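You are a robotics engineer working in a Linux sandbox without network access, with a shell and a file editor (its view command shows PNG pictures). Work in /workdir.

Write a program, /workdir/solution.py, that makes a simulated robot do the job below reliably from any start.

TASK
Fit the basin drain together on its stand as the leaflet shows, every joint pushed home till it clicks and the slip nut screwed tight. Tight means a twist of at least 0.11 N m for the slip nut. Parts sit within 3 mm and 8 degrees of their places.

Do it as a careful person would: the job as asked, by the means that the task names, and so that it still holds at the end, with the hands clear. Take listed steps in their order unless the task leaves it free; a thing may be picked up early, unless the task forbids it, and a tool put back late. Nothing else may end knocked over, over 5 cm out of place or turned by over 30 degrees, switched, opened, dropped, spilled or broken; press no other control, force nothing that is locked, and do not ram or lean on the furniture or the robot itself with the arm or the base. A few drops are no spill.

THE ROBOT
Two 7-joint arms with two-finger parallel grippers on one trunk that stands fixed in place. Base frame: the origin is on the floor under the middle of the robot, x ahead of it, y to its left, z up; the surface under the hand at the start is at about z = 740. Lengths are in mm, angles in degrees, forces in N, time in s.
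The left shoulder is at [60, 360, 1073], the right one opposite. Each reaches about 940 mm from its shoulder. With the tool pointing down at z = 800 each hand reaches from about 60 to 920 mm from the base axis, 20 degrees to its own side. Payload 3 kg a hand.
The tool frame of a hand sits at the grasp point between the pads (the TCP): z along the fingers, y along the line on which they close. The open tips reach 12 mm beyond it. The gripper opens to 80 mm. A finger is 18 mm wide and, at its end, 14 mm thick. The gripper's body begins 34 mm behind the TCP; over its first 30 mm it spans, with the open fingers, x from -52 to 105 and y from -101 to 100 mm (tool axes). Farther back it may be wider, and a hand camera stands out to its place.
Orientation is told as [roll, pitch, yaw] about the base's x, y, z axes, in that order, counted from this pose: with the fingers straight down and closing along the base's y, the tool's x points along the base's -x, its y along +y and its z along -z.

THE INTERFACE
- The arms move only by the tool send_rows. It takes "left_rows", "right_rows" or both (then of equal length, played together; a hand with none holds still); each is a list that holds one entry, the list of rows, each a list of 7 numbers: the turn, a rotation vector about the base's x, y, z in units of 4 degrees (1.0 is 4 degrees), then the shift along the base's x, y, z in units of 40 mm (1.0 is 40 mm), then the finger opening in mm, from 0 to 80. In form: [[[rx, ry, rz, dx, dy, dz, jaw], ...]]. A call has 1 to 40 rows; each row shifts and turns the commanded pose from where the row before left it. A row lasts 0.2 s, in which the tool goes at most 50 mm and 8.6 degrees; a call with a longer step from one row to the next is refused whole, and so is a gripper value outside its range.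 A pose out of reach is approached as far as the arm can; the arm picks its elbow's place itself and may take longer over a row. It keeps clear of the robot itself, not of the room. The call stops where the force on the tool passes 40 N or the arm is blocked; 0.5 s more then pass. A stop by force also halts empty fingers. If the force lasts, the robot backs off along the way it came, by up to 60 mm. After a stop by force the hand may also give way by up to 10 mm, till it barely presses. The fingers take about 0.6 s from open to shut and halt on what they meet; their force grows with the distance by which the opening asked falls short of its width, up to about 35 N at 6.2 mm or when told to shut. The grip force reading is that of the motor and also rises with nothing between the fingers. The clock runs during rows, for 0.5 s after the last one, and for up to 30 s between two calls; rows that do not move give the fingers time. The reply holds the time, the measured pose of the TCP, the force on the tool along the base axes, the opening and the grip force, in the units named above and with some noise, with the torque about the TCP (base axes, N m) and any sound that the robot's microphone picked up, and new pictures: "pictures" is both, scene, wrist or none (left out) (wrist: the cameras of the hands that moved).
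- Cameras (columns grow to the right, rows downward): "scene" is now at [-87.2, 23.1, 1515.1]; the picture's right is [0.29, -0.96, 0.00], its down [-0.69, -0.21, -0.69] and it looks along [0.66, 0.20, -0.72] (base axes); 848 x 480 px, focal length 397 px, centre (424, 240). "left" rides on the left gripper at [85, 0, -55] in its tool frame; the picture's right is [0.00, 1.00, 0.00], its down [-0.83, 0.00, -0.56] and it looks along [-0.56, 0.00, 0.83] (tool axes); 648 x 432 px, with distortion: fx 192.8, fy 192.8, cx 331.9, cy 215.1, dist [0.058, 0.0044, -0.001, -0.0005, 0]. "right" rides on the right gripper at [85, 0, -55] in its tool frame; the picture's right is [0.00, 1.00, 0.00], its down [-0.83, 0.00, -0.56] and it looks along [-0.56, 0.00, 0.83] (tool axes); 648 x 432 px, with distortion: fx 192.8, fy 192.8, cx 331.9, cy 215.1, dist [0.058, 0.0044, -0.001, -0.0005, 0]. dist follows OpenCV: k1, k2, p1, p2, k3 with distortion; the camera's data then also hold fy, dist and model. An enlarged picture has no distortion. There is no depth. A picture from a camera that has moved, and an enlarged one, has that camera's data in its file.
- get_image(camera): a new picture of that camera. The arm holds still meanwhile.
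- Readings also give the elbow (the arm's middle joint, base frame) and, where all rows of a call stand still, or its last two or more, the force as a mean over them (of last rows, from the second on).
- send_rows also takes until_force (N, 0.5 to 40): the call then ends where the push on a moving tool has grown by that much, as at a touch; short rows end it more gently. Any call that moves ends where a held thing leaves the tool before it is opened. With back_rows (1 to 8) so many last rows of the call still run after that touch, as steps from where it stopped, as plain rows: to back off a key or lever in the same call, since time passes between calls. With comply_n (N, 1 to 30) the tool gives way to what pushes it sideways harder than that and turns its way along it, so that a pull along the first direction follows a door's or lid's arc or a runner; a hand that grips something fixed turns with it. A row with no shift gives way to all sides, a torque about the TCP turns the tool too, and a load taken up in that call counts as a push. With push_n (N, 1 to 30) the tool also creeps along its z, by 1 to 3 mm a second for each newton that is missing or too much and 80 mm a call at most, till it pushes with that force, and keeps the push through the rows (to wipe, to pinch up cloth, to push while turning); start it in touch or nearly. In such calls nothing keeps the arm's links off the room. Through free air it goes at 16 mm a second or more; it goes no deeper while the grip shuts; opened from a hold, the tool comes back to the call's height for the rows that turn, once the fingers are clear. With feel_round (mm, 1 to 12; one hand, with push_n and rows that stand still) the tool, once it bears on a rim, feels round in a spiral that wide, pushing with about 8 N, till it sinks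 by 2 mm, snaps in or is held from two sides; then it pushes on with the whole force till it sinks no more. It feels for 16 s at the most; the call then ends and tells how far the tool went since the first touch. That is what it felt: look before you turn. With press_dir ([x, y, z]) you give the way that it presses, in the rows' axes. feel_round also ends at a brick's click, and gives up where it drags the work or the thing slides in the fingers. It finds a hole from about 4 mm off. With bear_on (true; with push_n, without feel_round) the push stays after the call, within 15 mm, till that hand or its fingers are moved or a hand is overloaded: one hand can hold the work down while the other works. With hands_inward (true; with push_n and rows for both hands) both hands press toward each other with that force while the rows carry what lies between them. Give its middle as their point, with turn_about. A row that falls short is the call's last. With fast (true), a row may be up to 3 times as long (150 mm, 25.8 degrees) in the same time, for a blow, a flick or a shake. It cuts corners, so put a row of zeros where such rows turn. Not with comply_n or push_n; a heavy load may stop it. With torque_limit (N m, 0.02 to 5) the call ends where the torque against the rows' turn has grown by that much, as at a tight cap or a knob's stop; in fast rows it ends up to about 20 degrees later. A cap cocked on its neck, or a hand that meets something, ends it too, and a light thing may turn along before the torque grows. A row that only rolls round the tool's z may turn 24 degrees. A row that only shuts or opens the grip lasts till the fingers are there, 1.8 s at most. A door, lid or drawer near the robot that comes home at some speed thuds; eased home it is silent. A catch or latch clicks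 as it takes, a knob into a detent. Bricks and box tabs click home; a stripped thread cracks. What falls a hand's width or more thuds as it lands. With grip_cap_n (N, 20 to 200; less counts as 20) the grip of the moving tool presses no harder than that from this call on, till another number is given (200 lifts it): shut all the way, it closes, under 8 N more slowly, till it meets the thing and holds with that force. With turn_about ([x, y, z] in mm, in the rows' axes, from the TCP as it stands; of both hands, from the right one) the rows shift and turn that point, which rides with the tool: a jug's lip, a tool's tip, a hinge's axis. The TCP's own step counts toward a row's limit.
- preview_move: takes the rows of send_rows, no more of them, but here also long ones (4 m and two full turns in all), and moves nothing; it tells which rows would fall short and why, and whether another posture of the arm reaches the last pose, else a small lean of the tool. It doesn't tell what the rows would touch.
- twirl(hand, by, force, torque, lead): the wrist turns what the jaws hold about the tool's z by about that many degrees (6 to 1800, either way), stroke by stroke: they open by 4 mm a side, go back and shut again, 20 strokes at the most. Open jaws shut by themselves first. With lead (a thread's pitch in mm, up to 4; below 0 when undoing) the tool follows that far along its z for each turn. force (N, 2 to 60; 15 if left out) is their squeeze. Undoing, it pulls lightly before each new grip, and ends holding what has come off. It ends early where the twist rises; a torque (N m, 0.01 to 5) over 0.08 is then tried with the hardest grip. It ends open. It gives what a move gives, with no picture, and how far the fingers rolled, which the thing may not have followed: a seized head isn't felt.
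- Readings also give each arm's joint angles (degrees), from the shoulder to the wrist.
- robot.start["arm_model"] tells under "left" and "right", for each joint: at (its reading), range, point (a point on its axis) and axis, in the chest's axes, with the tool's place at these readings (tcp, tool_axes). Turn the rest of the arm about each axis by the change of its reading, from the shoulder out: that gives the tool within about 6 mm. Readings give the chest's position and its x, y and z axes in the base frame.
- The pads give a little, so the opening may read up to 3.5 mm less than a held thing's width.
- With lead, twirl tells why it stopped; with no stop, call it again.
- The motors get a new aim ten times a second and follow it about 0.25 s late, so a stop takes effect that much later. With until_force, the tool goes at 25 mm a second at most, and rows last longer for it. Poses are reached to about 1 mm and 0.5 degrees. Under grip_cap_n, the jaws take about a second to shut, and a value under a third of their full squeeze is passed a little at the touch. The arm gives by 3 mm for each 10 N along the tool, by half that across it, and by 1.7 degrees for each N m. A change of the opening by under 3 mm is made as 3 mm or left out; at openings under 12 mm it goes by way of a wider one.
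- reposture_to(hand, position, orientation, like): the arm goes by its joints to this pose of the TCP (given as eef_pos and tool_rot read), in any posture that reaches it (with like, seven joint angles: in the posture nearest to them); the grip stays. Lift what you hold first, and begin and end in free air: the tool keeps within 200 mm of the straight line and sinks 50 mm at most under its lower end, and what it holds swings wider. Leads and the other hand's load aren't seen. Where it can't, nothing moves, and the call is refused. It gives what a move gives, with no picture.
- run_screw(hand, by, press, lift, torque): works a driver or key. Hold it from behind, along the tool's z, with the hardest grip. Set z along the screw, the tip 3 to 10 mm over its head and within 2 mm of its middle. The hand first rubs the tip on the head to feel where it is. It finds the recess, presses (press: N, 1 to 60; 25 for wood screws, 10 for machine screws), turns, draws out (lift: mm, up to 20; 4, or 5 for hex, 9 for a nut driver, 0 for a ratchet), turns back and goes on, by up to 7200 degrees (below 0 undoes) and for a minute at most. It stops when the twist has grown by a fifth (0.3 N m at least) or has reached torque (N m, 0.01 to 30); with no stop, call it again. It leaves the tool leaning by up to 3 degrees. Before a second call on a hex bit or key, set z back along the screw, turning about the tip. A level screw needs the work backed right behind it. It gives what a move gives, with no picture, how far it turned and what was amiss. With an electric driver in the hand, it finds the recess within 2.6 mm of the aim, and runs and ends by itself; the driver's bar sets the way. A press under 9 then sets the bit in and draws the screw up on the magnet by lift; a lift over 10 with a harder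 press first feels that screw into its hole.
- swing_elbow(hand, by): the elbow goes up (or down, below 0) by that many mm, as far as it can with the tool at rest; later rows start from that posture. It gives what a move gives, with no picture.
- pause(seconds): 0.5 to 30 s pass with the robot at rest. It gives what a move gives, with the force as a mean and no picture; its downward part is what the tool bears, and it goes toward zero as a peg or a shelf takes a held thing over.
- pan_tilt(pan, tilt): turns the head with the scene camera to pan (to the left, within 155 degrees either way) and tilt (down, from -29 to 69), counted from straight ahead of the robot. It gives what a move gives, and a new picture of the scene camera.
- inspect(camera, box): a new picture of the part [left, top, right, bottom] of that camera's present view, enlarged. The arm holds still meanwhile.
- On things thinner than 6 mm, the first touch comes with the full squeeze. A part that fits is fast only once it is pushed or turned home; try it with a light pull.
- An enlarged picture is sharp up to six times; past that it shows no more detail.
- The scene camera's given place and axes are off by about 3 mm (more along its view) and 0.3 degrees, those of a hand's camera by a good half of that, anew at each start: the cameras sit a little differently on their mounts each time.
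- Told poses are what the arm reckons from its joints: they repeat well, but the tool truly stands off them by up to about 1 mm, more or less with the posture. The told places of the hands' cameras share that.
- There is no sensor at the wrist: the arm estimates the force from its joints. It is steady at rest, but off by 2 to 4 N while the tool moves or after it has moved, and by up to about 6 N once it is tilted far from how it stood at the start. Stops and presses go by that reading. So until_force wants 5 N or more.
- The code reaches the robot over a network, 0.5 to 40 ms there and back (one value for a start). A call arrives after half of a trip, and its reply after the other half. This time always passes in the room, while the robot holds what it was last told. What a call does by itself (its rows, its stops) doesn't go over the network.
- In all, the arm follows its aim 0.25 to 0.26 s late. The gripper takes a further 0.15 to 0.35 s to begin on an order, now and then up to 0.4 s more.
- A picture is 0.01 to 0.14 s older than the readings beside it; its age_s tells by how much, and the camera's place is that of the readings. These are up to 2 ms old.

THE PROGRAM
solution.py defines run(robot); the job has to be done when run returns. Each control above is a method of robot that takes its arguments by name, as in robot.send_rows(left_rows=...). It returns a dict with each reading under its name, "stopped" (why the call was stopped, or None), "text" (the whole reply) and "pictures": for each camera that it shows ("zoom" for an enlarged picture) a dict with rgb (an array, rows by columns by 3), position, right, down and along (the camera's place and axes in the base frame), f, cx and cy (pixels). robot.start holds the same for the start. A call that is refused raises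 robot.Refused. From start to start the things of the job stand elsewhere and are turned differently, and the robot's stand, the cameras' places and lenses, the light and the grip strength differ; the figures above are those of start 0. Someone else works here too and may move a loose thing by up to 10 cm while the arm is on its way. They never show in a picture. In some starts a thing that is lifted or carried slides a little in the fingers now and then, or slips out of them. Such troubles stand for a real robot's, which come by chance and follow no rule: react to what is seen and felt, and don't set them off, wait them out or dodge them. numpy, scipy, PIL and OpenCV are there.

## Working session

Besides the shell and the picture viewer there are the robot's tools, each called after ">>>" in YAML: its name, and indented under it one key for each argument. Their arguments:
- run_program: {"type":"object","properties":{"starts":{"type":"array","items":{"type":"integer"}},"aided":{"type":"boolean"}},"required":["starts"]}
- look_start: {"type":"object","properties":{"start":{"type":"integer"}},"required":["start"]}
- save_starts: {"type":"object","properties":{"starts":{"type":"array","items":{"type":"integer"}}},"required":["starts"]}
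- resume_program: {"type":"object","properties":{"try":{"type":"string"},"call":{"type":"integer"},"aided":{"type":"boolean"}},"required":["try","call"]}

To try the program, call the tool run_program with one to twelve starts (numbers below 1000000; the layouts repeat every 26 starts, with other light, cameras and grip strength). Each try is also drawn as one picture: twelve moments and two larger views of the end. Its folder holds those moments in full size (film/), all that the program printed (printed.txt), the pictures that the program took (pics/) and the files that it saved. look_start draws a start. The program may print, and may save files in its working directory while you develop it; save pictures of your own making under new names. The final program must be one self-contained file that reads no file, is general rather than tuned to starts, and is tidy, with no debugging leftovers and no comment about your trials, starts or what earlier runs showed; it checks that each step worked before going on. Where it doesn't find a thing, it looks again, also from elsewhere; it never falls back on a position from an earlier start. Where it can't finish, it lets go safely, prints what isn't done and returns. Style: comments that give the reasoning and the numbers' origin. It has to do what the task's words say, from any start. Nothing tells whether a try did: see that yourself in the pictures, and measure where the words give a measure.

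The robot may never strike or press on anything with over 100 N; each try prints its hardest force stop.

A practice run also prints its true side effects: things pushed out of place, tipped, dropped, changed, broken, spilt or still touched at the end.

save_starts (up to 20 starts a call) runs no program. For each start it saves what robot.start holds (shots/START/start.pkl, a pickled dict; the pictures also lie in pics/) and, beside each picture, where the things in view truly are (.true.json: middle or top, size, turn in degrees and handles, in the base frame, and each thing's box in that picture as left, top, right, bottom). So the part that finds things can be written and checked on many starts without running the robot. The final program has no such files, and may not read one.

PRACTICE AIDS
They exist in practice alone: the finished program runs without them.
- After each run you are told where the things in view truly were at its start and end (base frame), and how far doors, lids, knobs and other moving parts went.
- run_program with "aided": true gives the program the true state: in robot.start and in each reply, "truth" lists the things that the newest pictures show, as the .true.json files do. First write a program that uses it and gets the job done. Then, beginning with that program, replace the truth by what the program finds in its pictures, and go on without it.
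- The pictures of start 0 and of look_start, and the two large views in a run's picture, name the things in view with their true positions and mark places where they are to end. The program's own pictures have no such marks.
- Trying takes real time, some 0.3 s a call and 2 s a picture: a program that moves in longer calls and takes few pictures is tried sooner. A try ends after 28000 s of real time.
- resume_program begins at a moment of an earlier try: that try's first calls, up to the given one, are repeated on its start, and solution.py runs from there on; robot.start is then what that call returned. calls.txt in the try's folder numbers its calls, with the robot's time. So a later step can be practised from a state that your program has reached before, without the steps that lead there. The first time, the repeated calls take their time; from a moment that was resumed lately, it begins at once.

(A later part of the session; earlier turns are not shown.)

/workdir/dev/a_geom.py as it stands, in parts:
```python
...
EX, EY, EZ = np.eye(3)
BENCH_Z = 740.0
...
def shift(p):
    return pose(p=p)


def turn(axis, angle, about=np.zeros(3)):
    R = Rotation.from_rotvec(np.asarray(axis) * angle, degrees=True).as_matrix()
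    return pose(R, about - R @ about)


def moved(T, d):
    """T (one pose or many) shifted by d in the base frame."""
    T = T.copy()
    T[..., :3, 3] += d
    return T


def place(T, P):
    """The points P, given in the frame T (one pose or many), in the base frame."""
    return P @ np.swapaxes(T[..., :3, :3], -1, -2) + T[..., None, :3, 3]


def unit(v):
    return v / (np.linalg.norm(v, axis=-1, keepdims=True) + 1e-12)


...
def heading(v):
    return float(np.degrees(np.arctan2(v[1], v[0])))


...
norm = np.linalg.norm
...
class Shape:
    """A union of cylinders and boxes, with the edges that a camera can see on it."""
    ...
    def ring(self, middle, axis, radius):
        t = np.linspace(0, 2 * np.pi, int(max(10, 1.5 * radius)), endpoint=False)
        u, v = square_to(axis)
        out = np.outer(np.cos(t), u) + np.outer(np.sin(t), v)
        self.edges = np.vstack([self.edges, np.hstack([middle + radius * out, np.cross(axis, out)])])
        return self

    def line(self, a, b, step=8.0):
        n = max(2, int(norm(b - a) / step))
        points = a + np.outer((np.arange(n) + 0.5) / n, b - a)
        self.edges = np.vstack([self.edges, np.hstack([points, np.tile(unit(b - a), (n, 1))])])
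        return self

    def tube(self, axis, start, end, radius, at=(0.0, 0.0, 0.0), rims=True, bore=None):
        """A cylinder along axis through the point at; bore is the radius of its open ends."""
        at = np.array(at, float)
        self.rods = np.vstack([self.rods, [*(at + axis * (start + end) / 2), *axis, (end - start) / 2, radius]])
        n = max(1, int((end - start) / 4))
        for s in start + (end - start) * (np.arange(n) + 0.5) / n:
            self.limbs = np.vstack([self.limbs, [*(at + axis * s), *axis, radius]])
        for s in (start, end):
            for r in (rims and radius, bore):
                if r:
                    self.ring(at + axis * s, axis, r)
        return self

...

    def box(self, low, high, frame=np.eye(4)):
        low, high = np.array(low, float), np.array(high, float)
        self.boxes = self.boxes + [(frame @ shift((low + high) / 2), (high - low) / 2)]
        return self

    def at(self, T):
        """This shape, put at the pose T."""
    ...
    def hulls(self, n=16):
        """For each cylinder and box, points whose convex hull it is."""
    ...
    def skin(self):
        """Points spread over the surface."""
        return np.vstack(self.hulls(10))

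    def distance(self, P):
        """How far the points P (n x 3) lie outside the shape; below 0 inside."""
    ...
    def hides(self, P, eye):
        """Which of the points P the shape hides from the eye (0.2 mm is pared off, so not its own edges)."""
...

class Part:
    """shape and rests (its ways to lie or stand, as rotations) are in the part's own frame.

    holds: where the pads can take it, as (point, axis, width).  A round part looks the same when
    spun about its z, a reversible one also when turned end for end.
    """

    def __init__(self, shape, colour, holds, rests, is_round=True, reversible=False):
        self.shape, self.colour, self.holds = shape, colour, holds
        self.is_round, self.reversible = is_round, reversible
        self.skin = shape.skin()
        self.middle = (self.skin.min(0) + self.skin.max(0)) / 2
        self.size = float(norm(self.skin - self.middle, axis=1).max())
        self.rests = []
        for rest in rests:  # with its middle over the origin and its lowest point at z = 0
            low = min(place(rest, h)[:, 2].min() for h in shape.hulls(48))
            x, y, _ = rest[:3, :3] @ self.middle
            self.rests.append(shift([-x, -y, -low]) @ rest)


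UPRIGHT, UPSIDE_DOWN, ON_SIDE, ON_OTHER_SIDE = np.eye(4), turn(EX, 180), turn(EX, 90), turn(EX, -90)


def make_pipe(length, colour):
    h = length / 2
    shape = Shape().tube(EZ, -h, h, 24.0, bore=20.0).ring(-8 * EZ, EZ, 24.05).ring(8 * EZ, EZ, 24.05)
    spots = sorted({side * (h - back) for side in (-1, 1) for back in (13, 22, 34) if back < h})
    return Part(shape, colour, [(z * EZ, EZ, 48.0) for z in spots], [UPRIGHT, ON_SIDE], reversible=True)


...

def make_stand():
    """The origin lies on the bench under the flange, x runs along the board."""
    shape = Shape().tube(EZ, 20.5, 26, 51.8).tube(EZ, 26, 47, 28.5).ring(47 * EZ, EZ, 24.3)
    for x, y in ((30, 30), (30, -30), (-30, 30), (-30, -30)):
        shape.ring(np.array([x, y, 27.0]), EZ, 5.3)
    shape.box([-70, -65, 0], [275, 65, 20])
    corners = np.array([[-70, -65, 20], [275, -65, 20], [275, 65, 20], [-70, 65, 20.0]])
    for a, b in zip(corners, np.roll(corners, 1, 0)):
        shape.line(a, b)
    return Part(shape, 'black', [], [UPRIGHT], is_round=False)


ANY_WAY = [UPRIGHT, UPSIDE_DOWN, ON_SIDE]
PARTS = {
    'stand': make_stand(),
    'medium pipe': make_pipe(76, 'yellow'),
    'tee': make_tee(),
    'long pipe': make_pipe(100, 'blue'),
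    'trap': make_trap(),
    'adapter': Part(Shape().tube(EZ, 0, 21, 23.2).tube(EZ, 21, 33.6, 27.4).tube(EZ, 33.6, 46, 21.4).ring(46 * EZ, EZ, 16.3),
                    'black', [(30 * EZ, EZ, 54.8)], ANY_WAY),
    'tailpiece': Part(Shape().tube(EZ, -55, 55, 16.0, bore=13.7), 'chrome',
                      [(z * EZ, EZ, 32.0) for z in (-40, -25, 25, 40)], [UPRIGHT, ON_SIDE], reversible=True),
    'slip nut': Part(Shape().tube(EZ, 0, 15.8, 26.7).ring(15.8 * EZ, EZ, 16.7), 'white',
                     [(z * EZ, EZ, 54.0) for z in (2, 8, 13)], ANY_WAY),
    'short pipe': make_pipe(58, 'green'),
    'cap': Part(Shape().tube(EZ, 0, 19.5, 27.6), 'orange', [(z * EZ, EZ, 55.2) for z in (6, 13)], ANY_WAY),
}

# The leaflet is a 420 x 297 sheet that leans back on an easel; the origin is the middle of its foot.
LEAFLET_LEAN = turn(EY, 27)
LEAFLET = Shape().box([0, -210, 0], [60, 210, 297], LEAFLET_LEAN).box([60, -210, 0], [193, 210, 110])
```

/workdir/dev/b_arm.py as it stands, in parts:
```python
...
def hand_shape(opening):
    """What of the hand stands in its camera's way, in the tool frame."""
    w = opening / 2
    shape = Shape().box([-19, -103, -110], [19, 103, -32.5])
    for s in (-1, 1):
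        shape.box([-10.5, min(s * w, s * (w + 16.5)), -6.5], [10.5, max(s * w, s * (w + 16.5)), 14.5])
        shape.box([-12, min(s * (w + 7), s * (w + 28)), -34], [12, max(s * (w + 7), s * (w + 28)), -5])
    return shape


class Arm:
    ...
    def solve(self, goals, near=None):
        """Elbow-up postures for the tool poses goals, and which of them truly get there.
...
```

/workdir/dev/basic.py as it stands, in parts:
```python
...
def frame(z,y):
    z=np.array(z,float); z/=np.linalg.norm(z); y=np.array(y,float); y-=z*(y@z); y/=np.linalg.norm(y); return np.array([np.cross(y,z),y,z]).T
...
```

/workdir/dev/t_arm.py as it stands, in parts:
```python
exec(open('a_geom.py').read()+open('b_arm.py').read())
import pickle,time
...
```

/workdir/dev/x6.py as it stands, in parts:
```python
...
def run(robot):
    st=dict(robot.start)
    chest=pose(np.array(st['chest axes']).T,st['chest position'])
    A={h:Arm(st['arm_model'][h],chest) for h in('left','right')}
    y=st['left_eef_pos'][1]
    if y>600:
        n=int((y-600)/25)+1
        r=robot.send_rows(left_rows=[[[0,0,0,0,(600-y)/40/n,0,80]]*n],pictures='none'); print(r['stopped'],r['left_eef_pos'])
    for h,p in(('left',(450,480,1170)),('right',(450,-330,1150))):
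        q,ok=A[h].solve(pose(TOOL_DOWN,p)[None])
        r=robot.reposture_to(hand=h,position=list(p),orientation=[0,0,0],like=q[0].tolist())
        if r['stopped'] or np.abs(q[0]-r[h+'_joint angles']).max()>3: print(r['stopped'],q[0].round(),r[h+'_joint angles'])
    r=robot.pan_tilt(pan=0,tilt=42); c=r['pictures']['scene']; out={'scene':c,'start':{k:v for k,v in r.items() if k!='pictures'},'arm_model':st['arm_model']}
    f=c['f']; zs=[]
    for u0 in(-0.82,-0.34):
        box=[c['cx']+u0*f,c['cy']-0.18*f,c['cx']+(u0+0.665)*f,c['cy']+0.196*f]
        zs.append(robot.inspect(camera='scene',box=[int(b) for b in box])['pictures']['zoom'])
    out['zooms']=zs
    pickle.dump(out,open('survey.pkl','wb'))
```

View /workdir/dev/m.png

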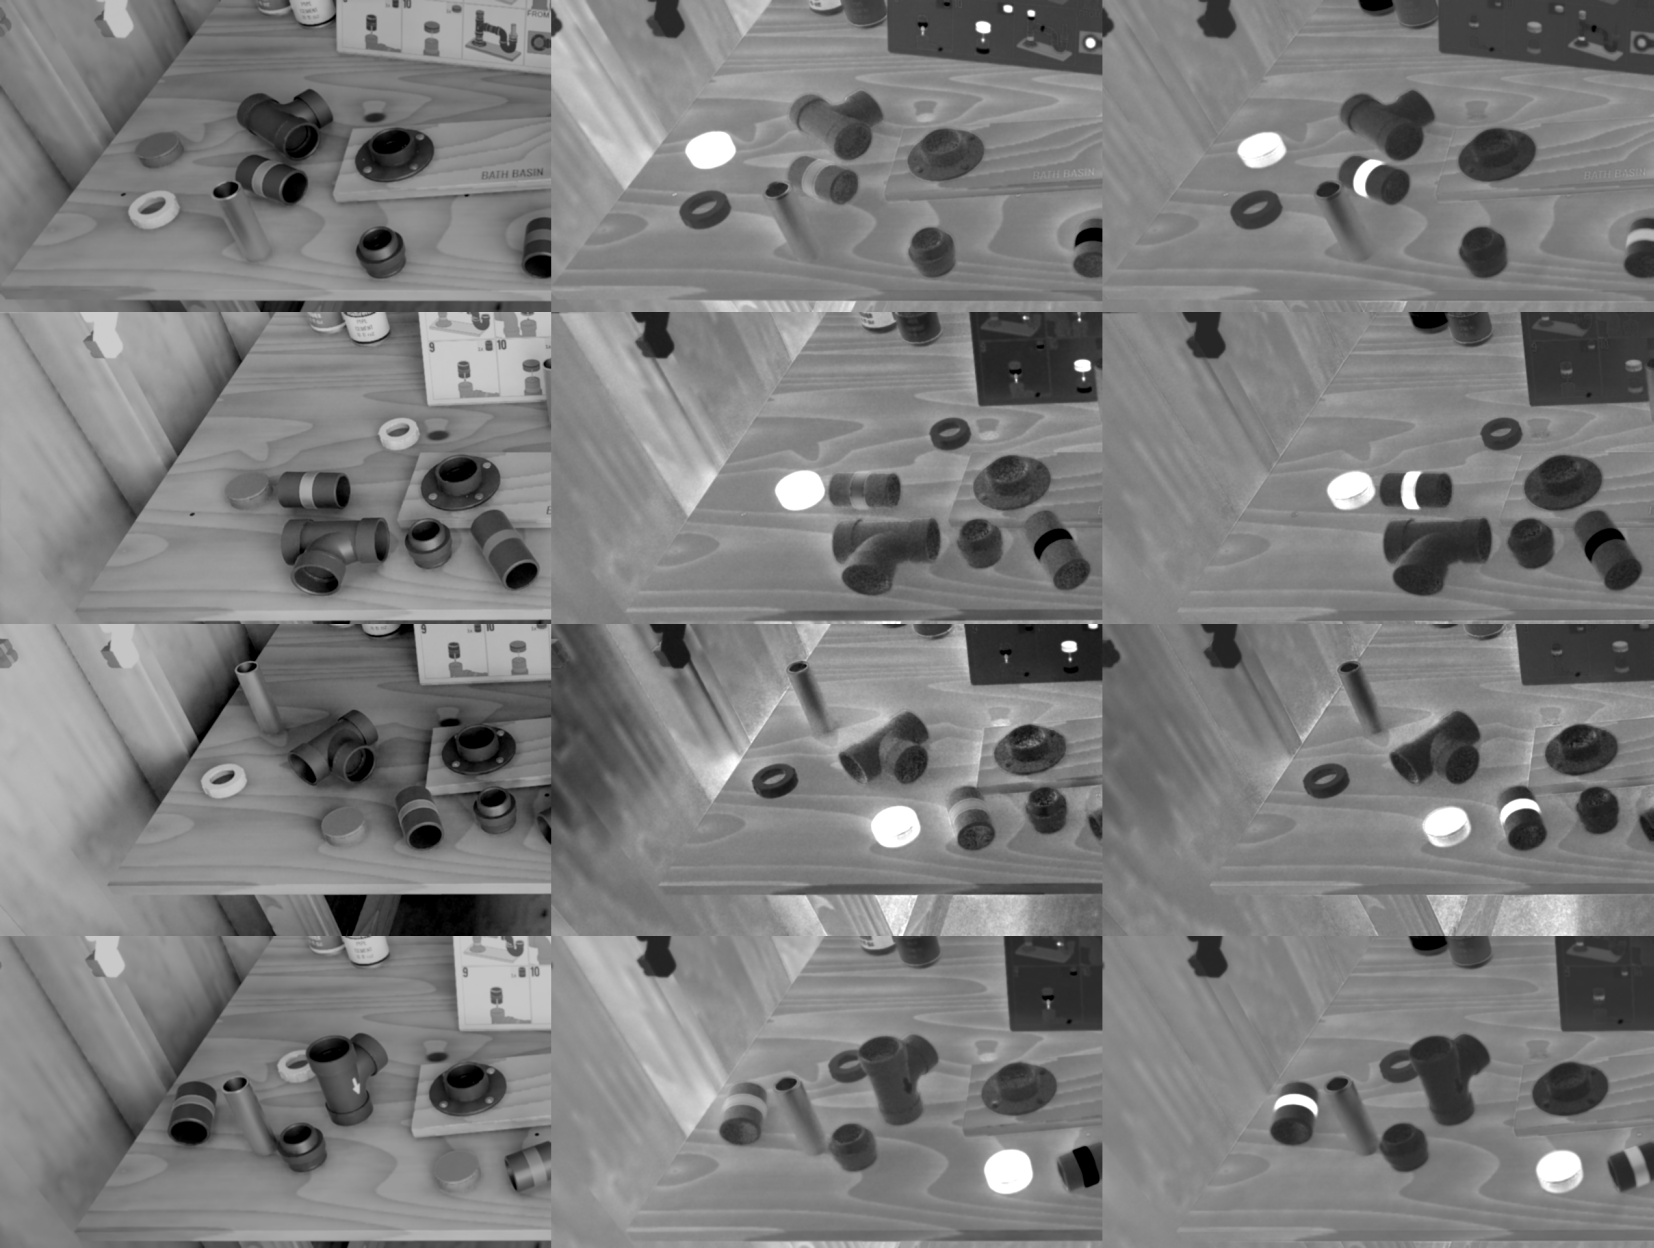

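```bash
cd /workdir/dev; python3 - <<'E'
s=open('a_geom.py').read()
old=s[s.index('class Part:'):s.index('UPRIGHT, UPSIDE_DOWN')]
new='''class Part:
    """shape, face (what of it bears its colour) and rests (its ways to lie or stand) are in the part's own frame.

    holds: where the pads can take it, as (point, axis, width).  A round part looks the same when
    spun about its z, a reversible one also when turned end for end.
    """

    def __init__(self, shape, colour, holds, rests, is_round=True, reversible=False, face=None):
        self.shape, self.colour, self.holds, self.face = shape, colour, holds, face or shape
        self.is_round, self.reversible = is_round, reversible
        self.skin = self.face.skin()
        self.middle = (self.skin.min(0) + self.skin.max(0)) / 2
        self.size = float(norm(shape.skin() - self.middle, axis=1).max())
        self.rests = []
        for rest in rests:  # on the bench, with its middle over the origin
            low = min(place(rest, h)[:, 2].min() for h in shape.hulls(48))
            x, y, _ = rest[:3, :3] @ self.middle
            self.rests.append(shift([-x, -y, BENCH_Z - low]) @ rest)

    def lies(self, step):
        """Its rests, each turned about the vertical in steps of that many degrees as far as that makes a difference."""
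        out = []
        for rest in self.rests:
            span = step if self.is_round and abs(rest[2, 2]) > 0.9 else 180 if self.reversible else 360
            out.append(np.array([turn(EZ, a) @ rest for a in np.linspace(0, span, round(span / step), endpoint=False)]))
        return out


'''
s=s.replace(old,new)
old=s[s.index('def make_stand'):s.index('ANY_WAY =')]
new='''def make_stand():
    """The origin lies on the bench under the flange, x runs along the board."""
    flange = Shape().tube(EZ, 20.5, 26, 51.8).tube(EZ, 26, 47, 28.5).ring(47 * EZ, EZ, 24.3)
    board = Shape().box([-70, -65, 0], [275, 65, 20]).lines([-70, -65, 20], [275, -65, 20], [275, 65, 20], [-70, 65, 20])
    for x, y in ((30, 30), (30, -30), (-30, 30), (-30, -30)):  # the washers
        board.ring(np.array([x, y, 27.0]), EZ, 5.3)
    return Part(flange + board, 'black', [], [UPRIGHT], face=flange)


def make_leaflet():
    """A 420 x 297 sheet that leans back on an easel; the origin is the middle of its foot.

    It is found by its lower part, as its top is out of the pictures.
    """
    lean = turn(EY, 27)
    sheet = Shape().box([0, -210, 0], [1, 210, 120]).lines([0, -210, 120], [0, -210, 0], [0, 210, 0], [0, 210, 120], shut=False)
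    easel = Shape().box([1, -210, 0], [30, 210, 297]).at(lean).box([60, -210, 0], [193, 210, 110])
    return Part(sheet.at(lean) + easel, 'grey', [], [UPRIGHT], is_round=False, face=sheet.at(lean))


'''
s=s.replace(old,new)
s=s[:s.index('\n# The leaflet is a 420')]
s=s.replace("    'stand': make_stand(),\n","    'stand': make_stand(),\n    'leaflet': make_leaflet(),\n")
old=s[s.index('    def line(self'):s.index('    def tube(')]
new='''    def lines(self, *corners, shut=True):
        corners = np.array(corners, float)
        for a, b in zip(corners, np.roll(corners, -1, 0) if shut else corners[1:]):
            n = int(norm(b - a) / 6)
            points = a + np.outer((np.arange(n) + 0.5) / n, b - a)
            self.edges = np.vstack([self.edges, np.hstack([points, np.tile(unit(b - a), (n, 1))])])
        return self

'''
s=s.replace(old,new)
s=s.replace('''    def box(self, low, high, frame=np.eye(4)):
        low, high = np.array(low, float), np.array(high, float)
        self.boxes = self.boxes + [(frame @ shift((low + high) / 2), (high - low) / 2)]''','''    def box(self, low, high):
        low, high = np.array(low, float), np.array(high, float)
        self.boxes = self.boxes + [(shift((low + high) / 2), (high - low) / 2)]''')
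s=s.replace("[(30 * EZ, EZ, 54.8)]","[(38 * EZ, EZ, 54.8)]")
open('a_geom.py','w').write(s)
s=open('b_arm.py').read()
s=s.replace("Shape().box([-19, -103, -110], [19, 103, -32.5])","Shape().box([-19, -103, -60], [19, 103, -32.5])")
open('b_arm.py','w').write(s)
E
cat > c_vision.py <<'E'


# ----------------------------------------------------------------------------------------- seeing

def ramp(x, zero, one):
    return np.clip((x - zero) / (one - zero), 0, 1)


class View:
    """One enlarged picture, or several from one place put side by side.  screen is what of the robot hides things."""

    def __init__(self, pictures, screen=Shape()):
        first = pictures[0]
        self.screen = screen
        self.eye, self.f = np.array(first['position'], float), float(first['f'])
        self.axes = np.array([first['right'], first['down'], first['along']], float)
        spans = np.array([(np.array([[0, 0], p['rgb'].shape[1::-1]]) - [p['cx'], p['cy']]) * self.f / p['f'] for p in pictures])
        low, high = spans[:, 0].min(0), spans[:, 1].max(0)
        self.centre, self.size = -low - 0.5, np.round(high - low).astype(int)  # cx and cy count from a pixel's corner
        rgb = np.zeros((*self.size[::-1], 3), np.float32)
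        for p, (corner, _) in zip(pictures, spans):
            k = self.f / p['f']
            warp = np.hstack([k * np.eye(2), (corner - low + (k - 1) / 2)[:, None]])
            tile = cv2.warpAffine(p['rgb'].astype(np.float32), warp, tuple(self.size), borderMode=cv2.BORDER_REPLICATE)
            left = max(0, int(corner[0] - low[0]))
            rgb[:, left:] = tile[:, left:]
        # Logarithms of brightness, red over green and green over blue: shade changes only the first.
        logs = np.log(cv2.GaussianBlur(rgb, (0, 0), 0.9) + 10)
        self.tones = np.dstack([logs.mean(2), logs[..., 0] - logs[..., 1], logs[..., 1] - logs[..., 2]])
        self.colours = {}

    def colour(self, name):
        """How surely each pixel has that colour.  All is told against the bench's wood, which takes out the cast."""
        if not self.colours:
            light, red, yellow = cv2.split(cv2.GaussianBlur(self.tones, (0, 0), 1.2))
            wood = (abs(red - 0.25) < 0.18) & (abs(yellow - 0.42) < 0.2)
            wood[0, 0] = True
            red, yellow = red - np.median(red[wood]), yellow - np.median(yellow[wood])
            share = wood.astype(np.float32) + 1e-3
            light = light - cv2.blur(light * share, (301, 301)) / cv2.blur(share, (301, 301))
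            grey = ramp(yellow, -0.07, -0.19)
            self.colours = {
                'grey': grey, 'black': grey * ramp(light, 0.3, 0.0), 'white': grey * ramp(light, 0.0, 0.2),
                'chrome': ramp(yellow, -0.03, -0.14), 'orange': ramp(red, 0.25, 0.4) * ramp(yellow, 0.15, 0.35),
                'yellow': ramp(yellow, 0.2, 0.4) * ramp(red, 0.28, 0.15), 'blue': ramp(yellow, -0.5, -0.7),
                'green': ramp(red, -0.3, -0.5) * ramp(yellow, -0.3, -0.15)}
        return self.colours[name]

    def pixels(self, P):
        q = (P - self.eye) @ self.axes.T
        return self.centre + self.f * q[..., :2] / np.maximum(q[..., 2:], 1.0)

    def read(self, image, P):
        """The image at the points P (n x m x 3); zero outside it."""
        return cv2.remap(image, self.pixels(P).astype(np.float32), None, cv2.INTER_LINEAR)

    def grain(self, p):
        """The mm that one pixel spans at the point p."""
        return norm(p - self.eye) / self.f

    def blank(self, image, shape):
        """A copy of the image with zeros where the shape or the robot is."""
        image = image.astype(np.float32)
        for hull in (shape + self.screen).hulls():
            if ((hull - self.eye) @ self.axes[2]).min() > 5:
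                cv2.fillConvexPoly(image, cv2.convexHull(np.round(self.pixels(hull)).astype(np.int32)), 0.0)
        return image

    def outline(self, shape, others):
        """What this view shows of the shape's outline, and which share of it that is."""
        P, across = shape.outline(self.eye)
        uv = self.pixels(P)
        seen = ((uv > 5) & (uv < self.size - 6)).all(1) & ~(others + self.screen).hides(P, self.eye)
        return P[seen], across[seen], seen.mean()

    def edges(self, P, across, blur):
        """For each outline point, how far across it the picture has an edge (within about blur mm), and how surely."""
        step = self.grain(P.mean(0))
        s = step * np.arange(-(n := int(2.5 * blur / step) + 4), n + 1)
        line = P[:, None] + s[:, None] * across[:, None]
        along = 1.5 * step * np.cross(across, unit(P - self.eye))[:, None]
        tones = sum(self.read(self.tones, line + k * along) for k in (-1, 0, 1)) / 3
        slope = norm((tones[:, 2:] - tones[:, :-2]) * [0.5, 0.6, 0.8], axis=2)
        before, peak, after = slope[:, :-2], slope[:, 1:-1], slope[:, 2:]
        where = s[2:-2] + step * np.clip(0.5 * (after - before) / np.maximum(2 * peak - before - after, 1e-6), -0.5, 0.5)
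        # The wood's grain changes the tones by some 0.02 a pixel, the edges of parts by 0.1 and more.
        weight = (peak > before) * (peak >= after) * peak ** 2 / (peak ** 2 + 0.06 ** 2) * np.exp(-0.5 * (where / blur) ** 2)
        return (weight * where).sum(1) / (weight.sum(1) + 1e-9), weight.max(1)


def settle(view, shape, T, play, others, reach, axes=np.eye(3), pivot=None):
    """Moves the shape from the pose T till its outline lies on the picture's edges, which may be reach mm off.

    play: how far it may well be off T, along and about the axes.  Gives the pose and the share of
    the outline that found an edge.
    """
    pivot = T[:3, 3] if pivot is None else pivot
    stiff, x, found = 1 / np.array(play, float) ** 2, np.zeros(6), T
    fine = max(0.6, 1.1 * view.grain(pivot))
    for blur in [*np.geomspace(max(reach / 2, fine), fine, 9), fine, fine, fine]:
        P, across, _ = view.outline(shape.at(found), others)
        if len(P) < 25:
            return T, 0.0
        off, sure = view.edges(P, across, blur)
        J = np.hstack([across @ axes, np.radians(np.cross(P - pivot - axes @ x[:3], across) @ axes)])
        # Each point counts as if good to 1.5 blurs, as neighbours share their errors.
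        weighted = J.T * sure / (1.5 * blur) ** 2
        x += np.linalg.solve(weighted @ J + np.diag(stiff), 1.3 * weighted @ off - stiff * x)
        found = moved(turn(axes @ x[3:], 1, pivot) @ T, axes @ x[:3])
    return found, float(sure.mean())


def probes(view, face, margin):
    """Points that lie margin mm inside (+1) and outside (-1) the face's silhouette, and those signs."""
    P, across = face.outline(view.eye)
    pairs = np.stack([P - margin * across, P + margin * across])
    inside = face.hides(2 * pairs.reshape(-1, 3) - view.eye, view.eye).reshape(2, -1)
    rim = inside[0] != inside[1]
    return pairs[:, rim].reshape(-1, 3), np.where(inside[:, rim].ravel(), 1.0, -1.0)


def tint(view, part):
    """+1 where the picture has the part's colours, -1 where not.  Pipes are black with a coloured band."""
    colour = view.colour(part.colour)
    if part.colour in ('yellow', 'blue', 'green'):
        colour = np.maximum(colour, view.colour('black'))
    return 2 * colour - 1


def merit(view, part, T, others, edges):
    """How well the part at T explains the picture, up to 1: by its edges and by the colours along its silhouette."""
    P, signs = probes(view, part.face.at(T), 2.5)
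    if not len(P):
        return 0.0
    shown = view.read(view.blank(np.ones(view.size[::-1]), others), P[None])[0]
    colours = (signs * shown) @ view.read(tint(view, part), P[None])[0] / max(shown.sum(), 0.6 * len(P))
    return float(edges + colours) / 2


# A thing on the bench keeps its height and stays level, but for the errors of the camera's place.
ON_BENCH = (15, 15, 0.5, 0.2, 0.2, 15)


def confirm(view, part, T, others, reach=6.0):
    """The part's pose on the bench near T, and its merit."""
    T, edges = settle(view, part.shape, T, ON_BENCH, others, reach, pivot=place(T, part.middle[None])[0])
    return T, merit(view, part, T, others, edges)


def search(view, part, others, area):
    """Looks for the part lying any way with its middle in the area (x, y, x, y); gives its best pose and merit."""
    colour, agrees = view.blank(view.colour(part.colour), others), view.blank(tint(view, part), others)
    grid = np.mgrid[area[0]:area[2]:5.0, area[1]:area[3]:5.0, 0:1].reshape(3, -1).T
    patch = np.mgrid[-20:21:10.0, -20:21:10.0, 0:1].reshape(3, -1).T
    guesses = []
    for lies in part.lies(float(np.clip(900 / part.size, 4, 15))):  # no point moves by over 16 mm in a step
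        middle = place(lies[0], part.middle[None])[0]
        spots = grid[view.read(colour, (grid + middle)[None] + patch[:, None]).mean(0) > 0.12]
        # The outline changes slowly with the place, so one serves for a tile a quarter of the distance wide.
        tiles = np.floor(spots[:, :2] / (norm(grid.mean(0) + middle - view.eye) / 4)) @ [1, 1000]
        for tile in np.unique(tiles):
            here = spots[tiles == tile]
            for T in lies:
                P, signs = probes(view, part.face.at(moved(T, here.mean(0))), 4.0)
                keep = np.arange(0, len(P), 1 + len(P) // 100)
                if len(keep):
                    scores = view.read(agrees, P[keep] + (here - here.mean(0))[:, None]) @ signs[keep] / len(keep)
                    guesses.append((scores.max(), moved(T, here[scores.argmax()])))
    guesses.sort(key=lambda guess: -guess[0])
    best = (None, 0.0)
    for score, T in guesses[:10]:
        if score > 0.6 * guesses[0][0] > 0:
            if part is PARTS['stand']:
                T = board_heading(view, T, others)
            best = max(best, confirm(view, part, T, others), key=lambda result: result[1])
    return best


def board_heading(view, T, others):
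    """The stand at T, turned about its flange till the board's edges fit.  The board has the bench's colour."""
    stand = PARTS['stand']
    T = settle(view, stand.face, T, ON_BENCH, others, 6.0)[0]

    def support(turned):
        P, across, _ = view.outline(stand.shape.at(turned), others)
        return view.edges(P, across, 2.5)[1].sum() if len(P) else 0.0

    return max((T @ turn(EZ, a) for a in np.arange(0, 360, 1.5)), key=support)
E
cat > lib.py <<'E'
import pickle,time,glob,sys,os
exec(''.join(open('/workdir/dev/'+f).read() for f in ['a_geom.py','b_arm.py','c_vision.py','d_plan.py'] if os.path.exists('/workdir/dev/'+f)))
np.set_printoptions(precision=2,suppress=True,linewidth=200)
TN={'stand':'drain stand','medium pipe':'medium drain pipe','tee':'sanitary tee','long pipe':'long drain pipe','trap':'drain trap','adapter':'trap adapter','tailpiece':'chrome tailpiece','slip nut':'slip nut','short pipe':'short drain pipe','cap':'test cap','leaflet':'leaflet'}
def centre(n,T): return place(T,(np.array([102.5,0,23.5]) if n=='stand' else PARTS[n].middle)[None])[0]
def rgb_of(v):
    l,a,b=cv2.split(v.tones); g=l-(a-b)/3
    return np.clip(np.exp(np.dstack([g-b,g,g+a]))-10,0,255).astype(np.uint8).copy()
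def draw(v,im,shape,others=Shape(),col=(0,255,0)):
    P,_,_=v.outline(shape,others)
    for u in v.pixels(P): cv2.circle(im,tuple(int(x) for x in np.round(u*16)),10,col,-1,cv2.LINE_AA,4)
E
cat > t_survey.py <<'E'
from lib import *
ims=[]
for s in map(int,sys.argv[1:]):
    d=pickle.load(open(f'../runs/010_start{s}/survey.pkl','rb')); th={t['name']:t for t in d['start']['truth']}
    t0=time.time(); v=View(d['zooms']); known={}; out=[]; im=rgb_of(v)
    for n in ['medium pipe','long pipe','short pipe','cap','trap','stand','tee','adapter','leaflet','tailpiece','slip nut']:
        t1=time.time(); others=sum((PARTS[k].shape.at(T) for k,T in known.items()),Shape())
        T,m=search(v,PARTS[n],others,(500,-260,1120 if n=='leaflet' else 980,780))
        if T is None: out.append(n+' NONE'); continue
        known[n]=T; e=centre(n,T)-th[TN[n]]['centre'] if TN[n] in th else T[:3,3]
        out.append('%s %.2f(%d,%d,%d)%.0fs'%(n[:4],m,*np.round(e),time.time()-t1)+('y%.1f'%(heading(T[:3,0])-th[TN[n]]['yaw']) if n=='stand' else ''))
        draw(v,im,PARTS[n].shape.at(T),others)
    print(s,' '.join(out)); ims.append(im[:478,:1450])
cv2.imwrite('m.png',np.vstack(ims[:4]))
E
python3 t_survey.py 0 3 23 24
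```

```text
0 medi 0.68(0,7,0)0s long 0.75(0,4,0)0s shor 0.76(0,5,0)0s cap 0.81(-2,8,0)0s trap 0.70(1,6,0)3s stan 0.80(-1,7,1)1sy0.2 tee 0.66(1,9,0)3s adap 0.81(-2,6,0)0s leaf 0.49(1095,269,754)1s tail 0.66(-1,8,0)0s slip 0.82(-18,-3,19)0s
3 medi 0.80(-3,3,0)0s long 0.78(-2,2,0)0s shor 0.77(-2,1,0)0s cap 0.89(-3,3,0)0s trap 0.78(0,2,-1)2s stan 0.80(-4,2,0)1sy0.0 tee 0.77(-3,2,0)2s adap 0.82(-4,2,0)0s leaf 0.50(999,193,754)1s tail 0.42(-40,198,-39)0s slip 0.87(-3,4,0)0s
23 medi 0.73(-1,9,0)0s long 0.77(2,5,0)0s shor 0.78(1,5,0)0s cap 0.85(0,6,0)0s trap 0.74(3,6,0)2s stan 0.79(1,7,0)1sy0.2 tee 0.81(0,7,0)2s adap 0.80(-2,7,0)0s leaf 0.81(897,125,754)1s tail 0.62(-1,8,0)0s slip 0.84(0,10,0)0s
24 medi 0.81(5,9,0)0s long 0.72(6,6,0)0s shor 0.82(5,7,0)0s cap 0.90(6,13,0)0s trap 0.77(9,8,0)2s stan 0.79(5,9,1)1sy0.8 tee 0.80(6,13,0)2s adap 0.82(4,8,0)0s leaf 0.49(1069,178,754)1s tail 0.45(2,9,0)0s slip 0.82(4,11,0)0s<string>:502: RuntimeWarning: Mean of empty slice.
numpy/_core/_methods.py:144: RuntimeWarning: invalid value encountered in scalar divide
  ret = ret.dtype.type(ret / rcount)
```

View /workdir/dev/m.png

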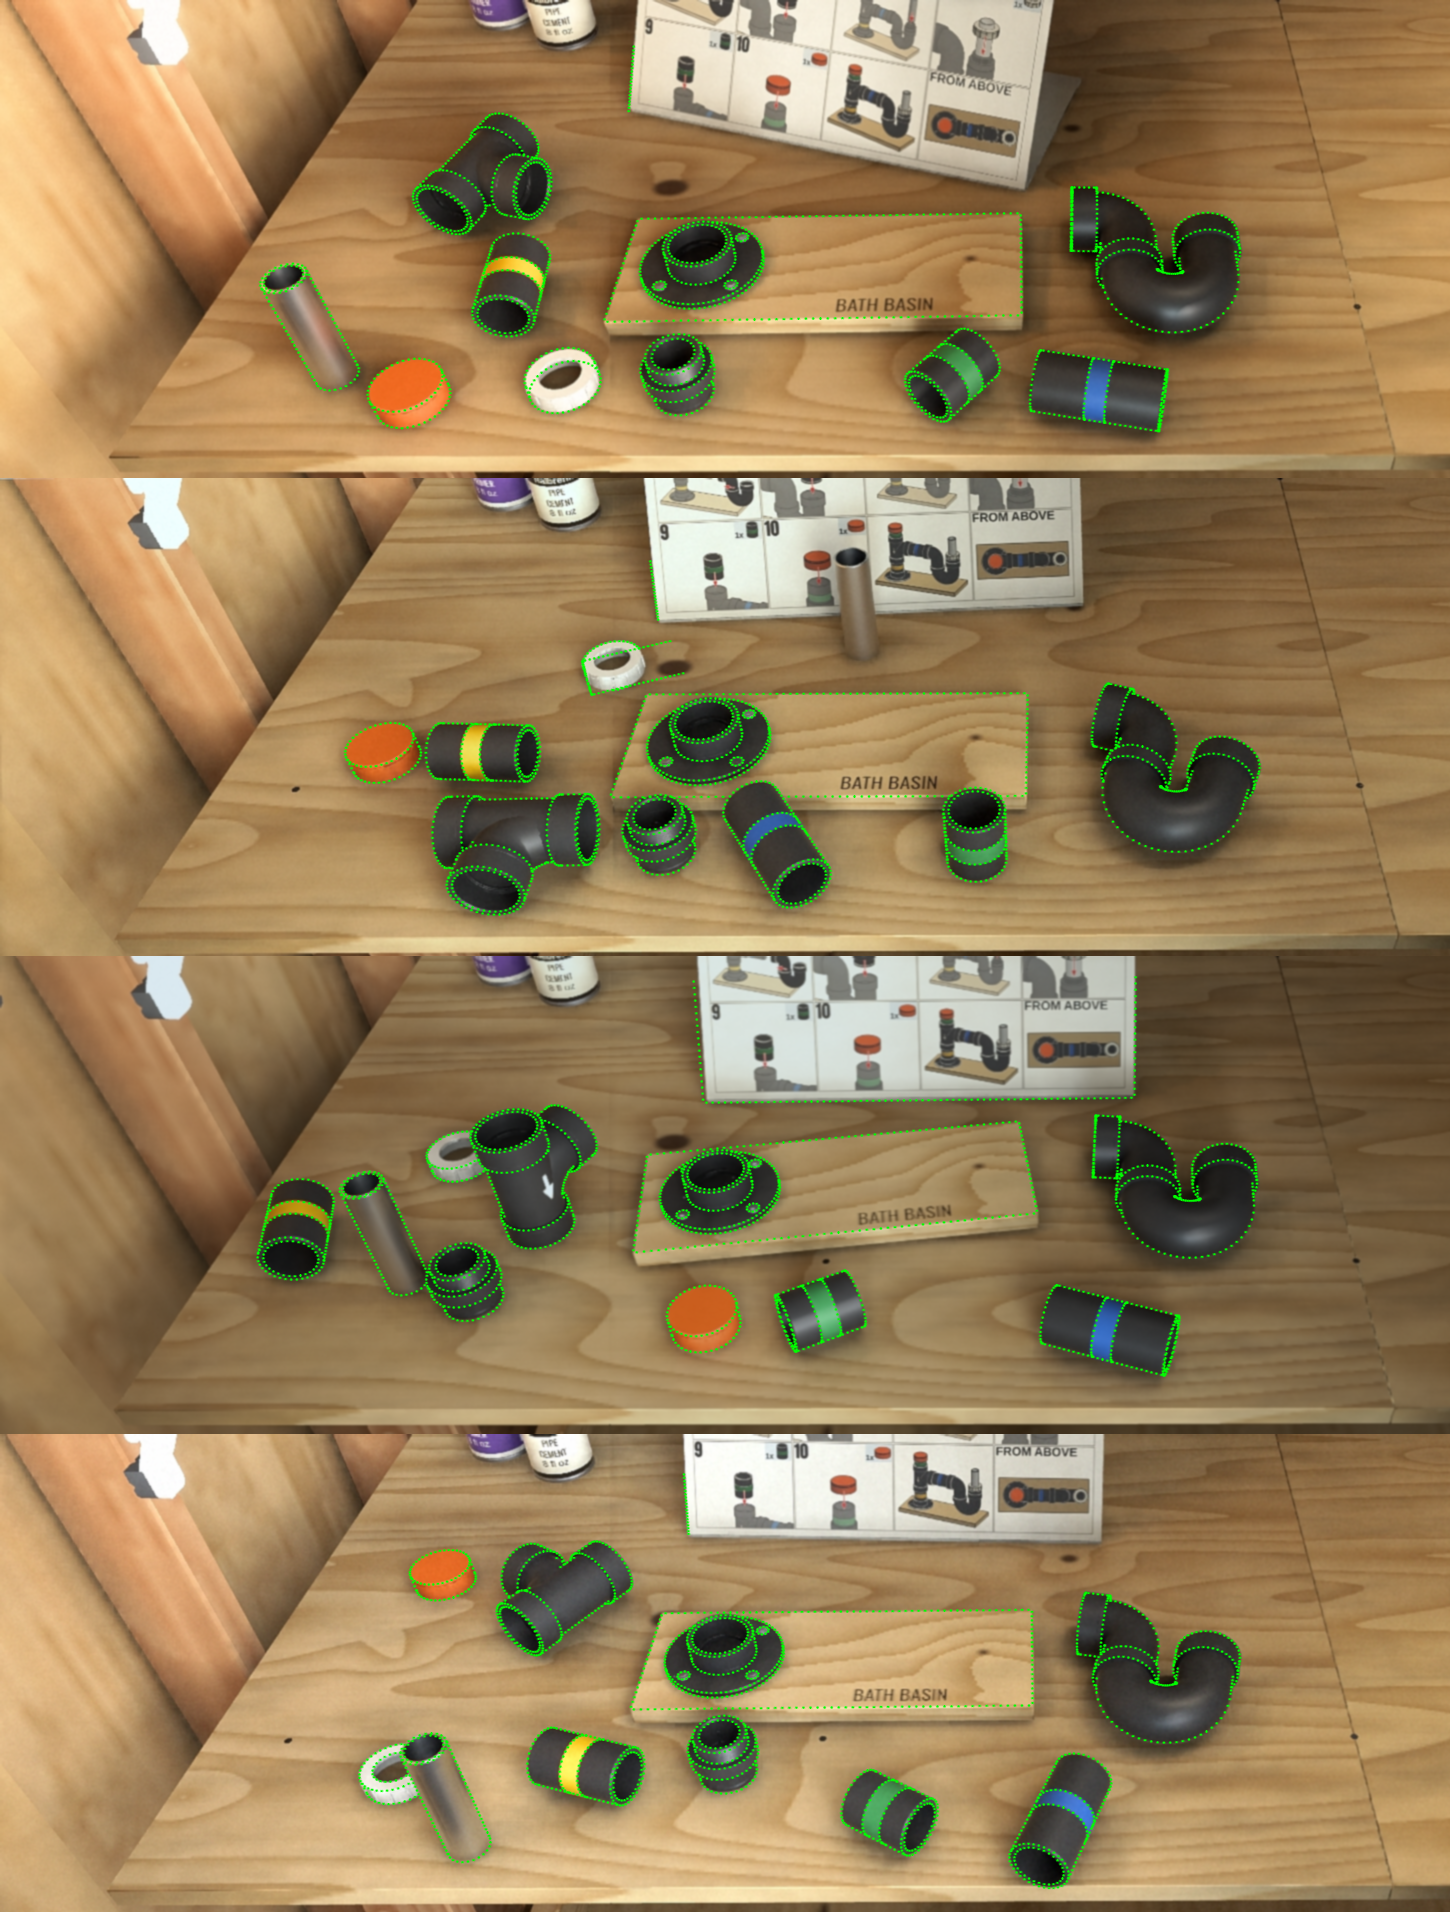

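```bash
cd /workdir/dev; python3 - <<'E'
s=open('a_geom.py').read()
s=s.replace("Shape().tube(EZ, 0, 15.8, 26.7).ring(15.8 * EZ, EZ, 16.7)","Shape().tube(EZ, 0, 15.8, 26.7).ring(15.8 * EZ, EZ, 16.7).ring(0 * EZ, EZ, 21.7)")
s=s.replace("Shape().tube(EZ, 0, 19.5, 27.6)","Shape().tube(EZ, 0, 19.5, 27.6).ring(0 * EZ, EZ, 24.3)")
s=s.replace("Shape().tube(EZ, 0, 21, 23.2).tube(EZ, 21, 33.6, 27.4).tube(EZ, 33.6, 46, 21.4).ring(46 * EZ, EZ, 16.3),","Shape().tube(EZ, 0, 21, 23.2).tube(EZ, 21, 33.6, 27.4).tube(EZ, 33.6, 46, 21.4).ring(46 * EZ, EZ, 16.3).ring(0 * EZ, EZ, 16.3),")
open('a_geom.py','w').write(s)
s=open('c_vision.py').read()
s=s.replace("'chrome': ramp(yellow, -0.03, -0.14), ","'chrome': ramp(yellow, -0.03, -0.14) * ramp(light, 0.4, 0.2),\n                ")
s=s.replace('''        """A copy of the image with zeros where the shape or the robot is."""
        image = image.astype(np.float32)
        for hull in (shape + self.screen).hulls():''','''        """A copy of the image with zeros on the robot and on the shape's cylinders (its boxes are only backdrop)."""
        image = image.astype(np.float32)
        for hull in shape.hulls()[:len(shape.rods)] + self.screen.hulls():''')
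s=s.replace("return P[seen], across[seen], seen.mean()","return P[seen], across[seen]").replace('"""What this view shows of the shape\'s outline, and which share of it that is."""','"""What this view shows of the shape\'s outline."""')
s=s.replace("P, across, _ = view.outline","P, across = view.outline")
s=s.replace('''    for lies in part.lies(float(np.clip(900 / part.size, 4, 15))):  # no point moves by over 16 mm in a step
''','''    for lies in part.lies(float(np.clip(900 / part.size, 4, 15))):  # no point moves by over 16 mm in a step
        if part is PARTS['leaflet']:  # it faces the robot
            lies = lies[lies[:, 0, 0] > 0.6]
''')
s=s.replace('''    return T, merit(view, part, T, others, edges)
''','''    if others.distance(place(T, part.skin)).min() < -8:  # it can't be inside something else
        return T, 0.0
    return T, merit(view, part, T, others, edges)
''')
open('c_vision.py','w').write(s)
s=open('lib.py').read().replace("P,_,_=v.outline","P,_=v.outline"); open('lib.py','w').write(s)
s=open('t_survey.py').read().replace("'leaflet','tailpiece','slip nut'","'leaflet','slip nut','tailpiece'"); open('t_survey.py','w').write(s)
E
python3 t_survey.py 0 3 13 18 1 11 15 16 21 23 24 25
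```

```text
0 medi 0.68(0,7,0)0s long 0.75(0,4,0)0s shor 0.76(0,5,0)0s cap 0.81(-2,8,0)0s trap 0.70(1,6,0)3s stan 0.80(-1,7,1)1sy0.2 tee 0.66(1,9,0)3s adap 0.81(-2,6,0)0s leaf 0.83(889,220,753)1s slip 0.80(-1,7,0)0s tail 0.66(-1,8,0)0s
3 medi 0.80(-3,3,0)0s long 0.78(-2,2,0)0s shor 0.77(-2,1,0)0s cap 0.89(-3,3,0)0s trap 0.78(0,2,-1)2s stan 0.80(-4,2,0)1sy0.0 tee 0.77(-3,2,0)2s adap 0.82(-4,2,0)0s leaf 0.75(911,173,754)0s slip 0.86(-2,4,0)0s tail 0.54(-2,3,0)0s
13 medi 0.74(4,1,0)0s long 0.77(5,0,0)0s shor 0.76(4,0,0)0s cap 0.87(3,2,0)0s trap 0.73(6,0,0)2s stan 0.77(3,0,1)1sy0.0 tee 0.78(4,2,0)2s adap 0.80(3,1,0)0s leaf 0.75(903,228,754)0s slip 0.82(3,2,0)0s tail 0.40(1,1,0)0s
18 medi 0.78(10,2,0)0s long 0.80(8,1,0)0s shor 0.82(6,0,0)0s cap 0.89(10,3,0)0s trap 0.74(5,2,0)3s stan 0.81(7,1,0)1sy-0.7 tee 0.81(10,2,0)2s adap 0.83(8,1,0)0s leaf 0.78(868,166,754)1s slip 0.85(8,2,0)0s tail 0.60(10,2,0)0s
1 medi 0.74(11,3,0)0s long 0.73(9,0,0)0s shor 0.73(9,1,0)0s cap 0.88(11,3,0)0s trap 0.75(12,1,0)2s stan 0.77(10,1,1)1sy-0.4 tee 0.74(14,3,0)2s adap 0.82(9,1,0)0s leaf 0.80(972,344,753)0s slip 0.84(11,3,0)0s tail 0.47(9,2,0)0s
11 medi 0.73(5,-1,0)0s long 0.69(4,-2,0)0s shor 0.79(4,-2,0)0s cap 0.81(4,-2,0)0s trap 0.73(5,-2,-1)2s stan 0.73(4,-2,0)1sy0.2 tee 0.76(4,0,0)2s adap 0.80(3,-2,0)0s leaf 0.78(1008,196,754)0s slip 0.81(6,-1,0)0s tail 0.49(2,-3,0)0s
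15 medi 0.73(2,7,0)0s long 0.80(2,5,0)0s shor 0.75(2,6,0)0s cap 0.87(2,7,0)0s trap 0.78(2,6,-1)3s stan 0.82(1,6,0)1sy-0.5 tee 0.73(4,7,0)2s adap 0.82(1,6,0)0s leaf 0.78(923,158,754)1s slip 0.81(2,6,0)0s tail 0.73(2,7,0)0s
16 medi 0.72(5,-2,0)0s long 0.78(7,-3,0)0s shor 0.77(6,-2,0)0s cap 0.84(5,-3,0)0s trap 0.68(9,-2,0)2s stan 0.82(6,-3,0)1sy0.4 tee 0.71(5,-2,0)2s adap 0.80(4,-3,0)0s leaf 0.86(996,200,754)0s slip 0.86(4,-3,0)0s tail 0.62(5,-1,0)0s
21 medi 0.74(1,-2,0)0s long 0.73(1,-2,0)0s shor 0.77(1,-3,0)0s cap 0.87(3,-1,0)0s trap 0.77(1,-2,-1)3s stan 0.77(1,-2,0)1sy-0.6 tee 0.73(4,-1,0)2s adap 0.81(0,-2,0)0s leaf 0.76(907,229,754)0s slip 0.84(3,-1,0)0s tail 0.45(0,-2,0)0s
23 medi 0.73(-1,9,0)0s long 0.77(2,5,0)0s shor 0.78(1,5,0)0s cap 0.84(0,6,0)0s trap 0.74(3,6,0)2s stan 0.79(1,7,0)1sy0.2 tee 0.81(0,7,0)2s adap 0.80(-2,7,0)0s leaf 0.81(897,125,754)0s slip 0.81(0,10,0)0s tail 0.62(-1,8,0)0s
24 medi 0.81(5,9,0)0s long 0.72(6,6,0)0s shor 0.82(5,7,0)0s cap 0.90(6,13,0)0s trap 0.77(9,8,0)2s stan 0.79(5,9,1)1sy0.8 tee 0.80(6,13,0)2s adap 0.82(4,8,0)0s leaf 0.88(963,155,753)0s slip 0.46(3,11,0)0s tail 0.50(2,9,0)0s
25 medi 0.77(-3,-2,0)0s long 0.73(-2,-2,0)0s shor 0.76(-1,-2,0)0s cap 0.85(-4,-2,0)0s trap 0.77(1,-1,-1)2s stan 0.76(-4,-3,0)1sy-0.1 tee 0.73(-3,-3,0)2s adap 0.76(-4,-2,0)0s leaf 0.84(1001,169,754)0s slip 0.80(-3,-2,0)0s tail 0.45(-6,-2,0)0s
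```

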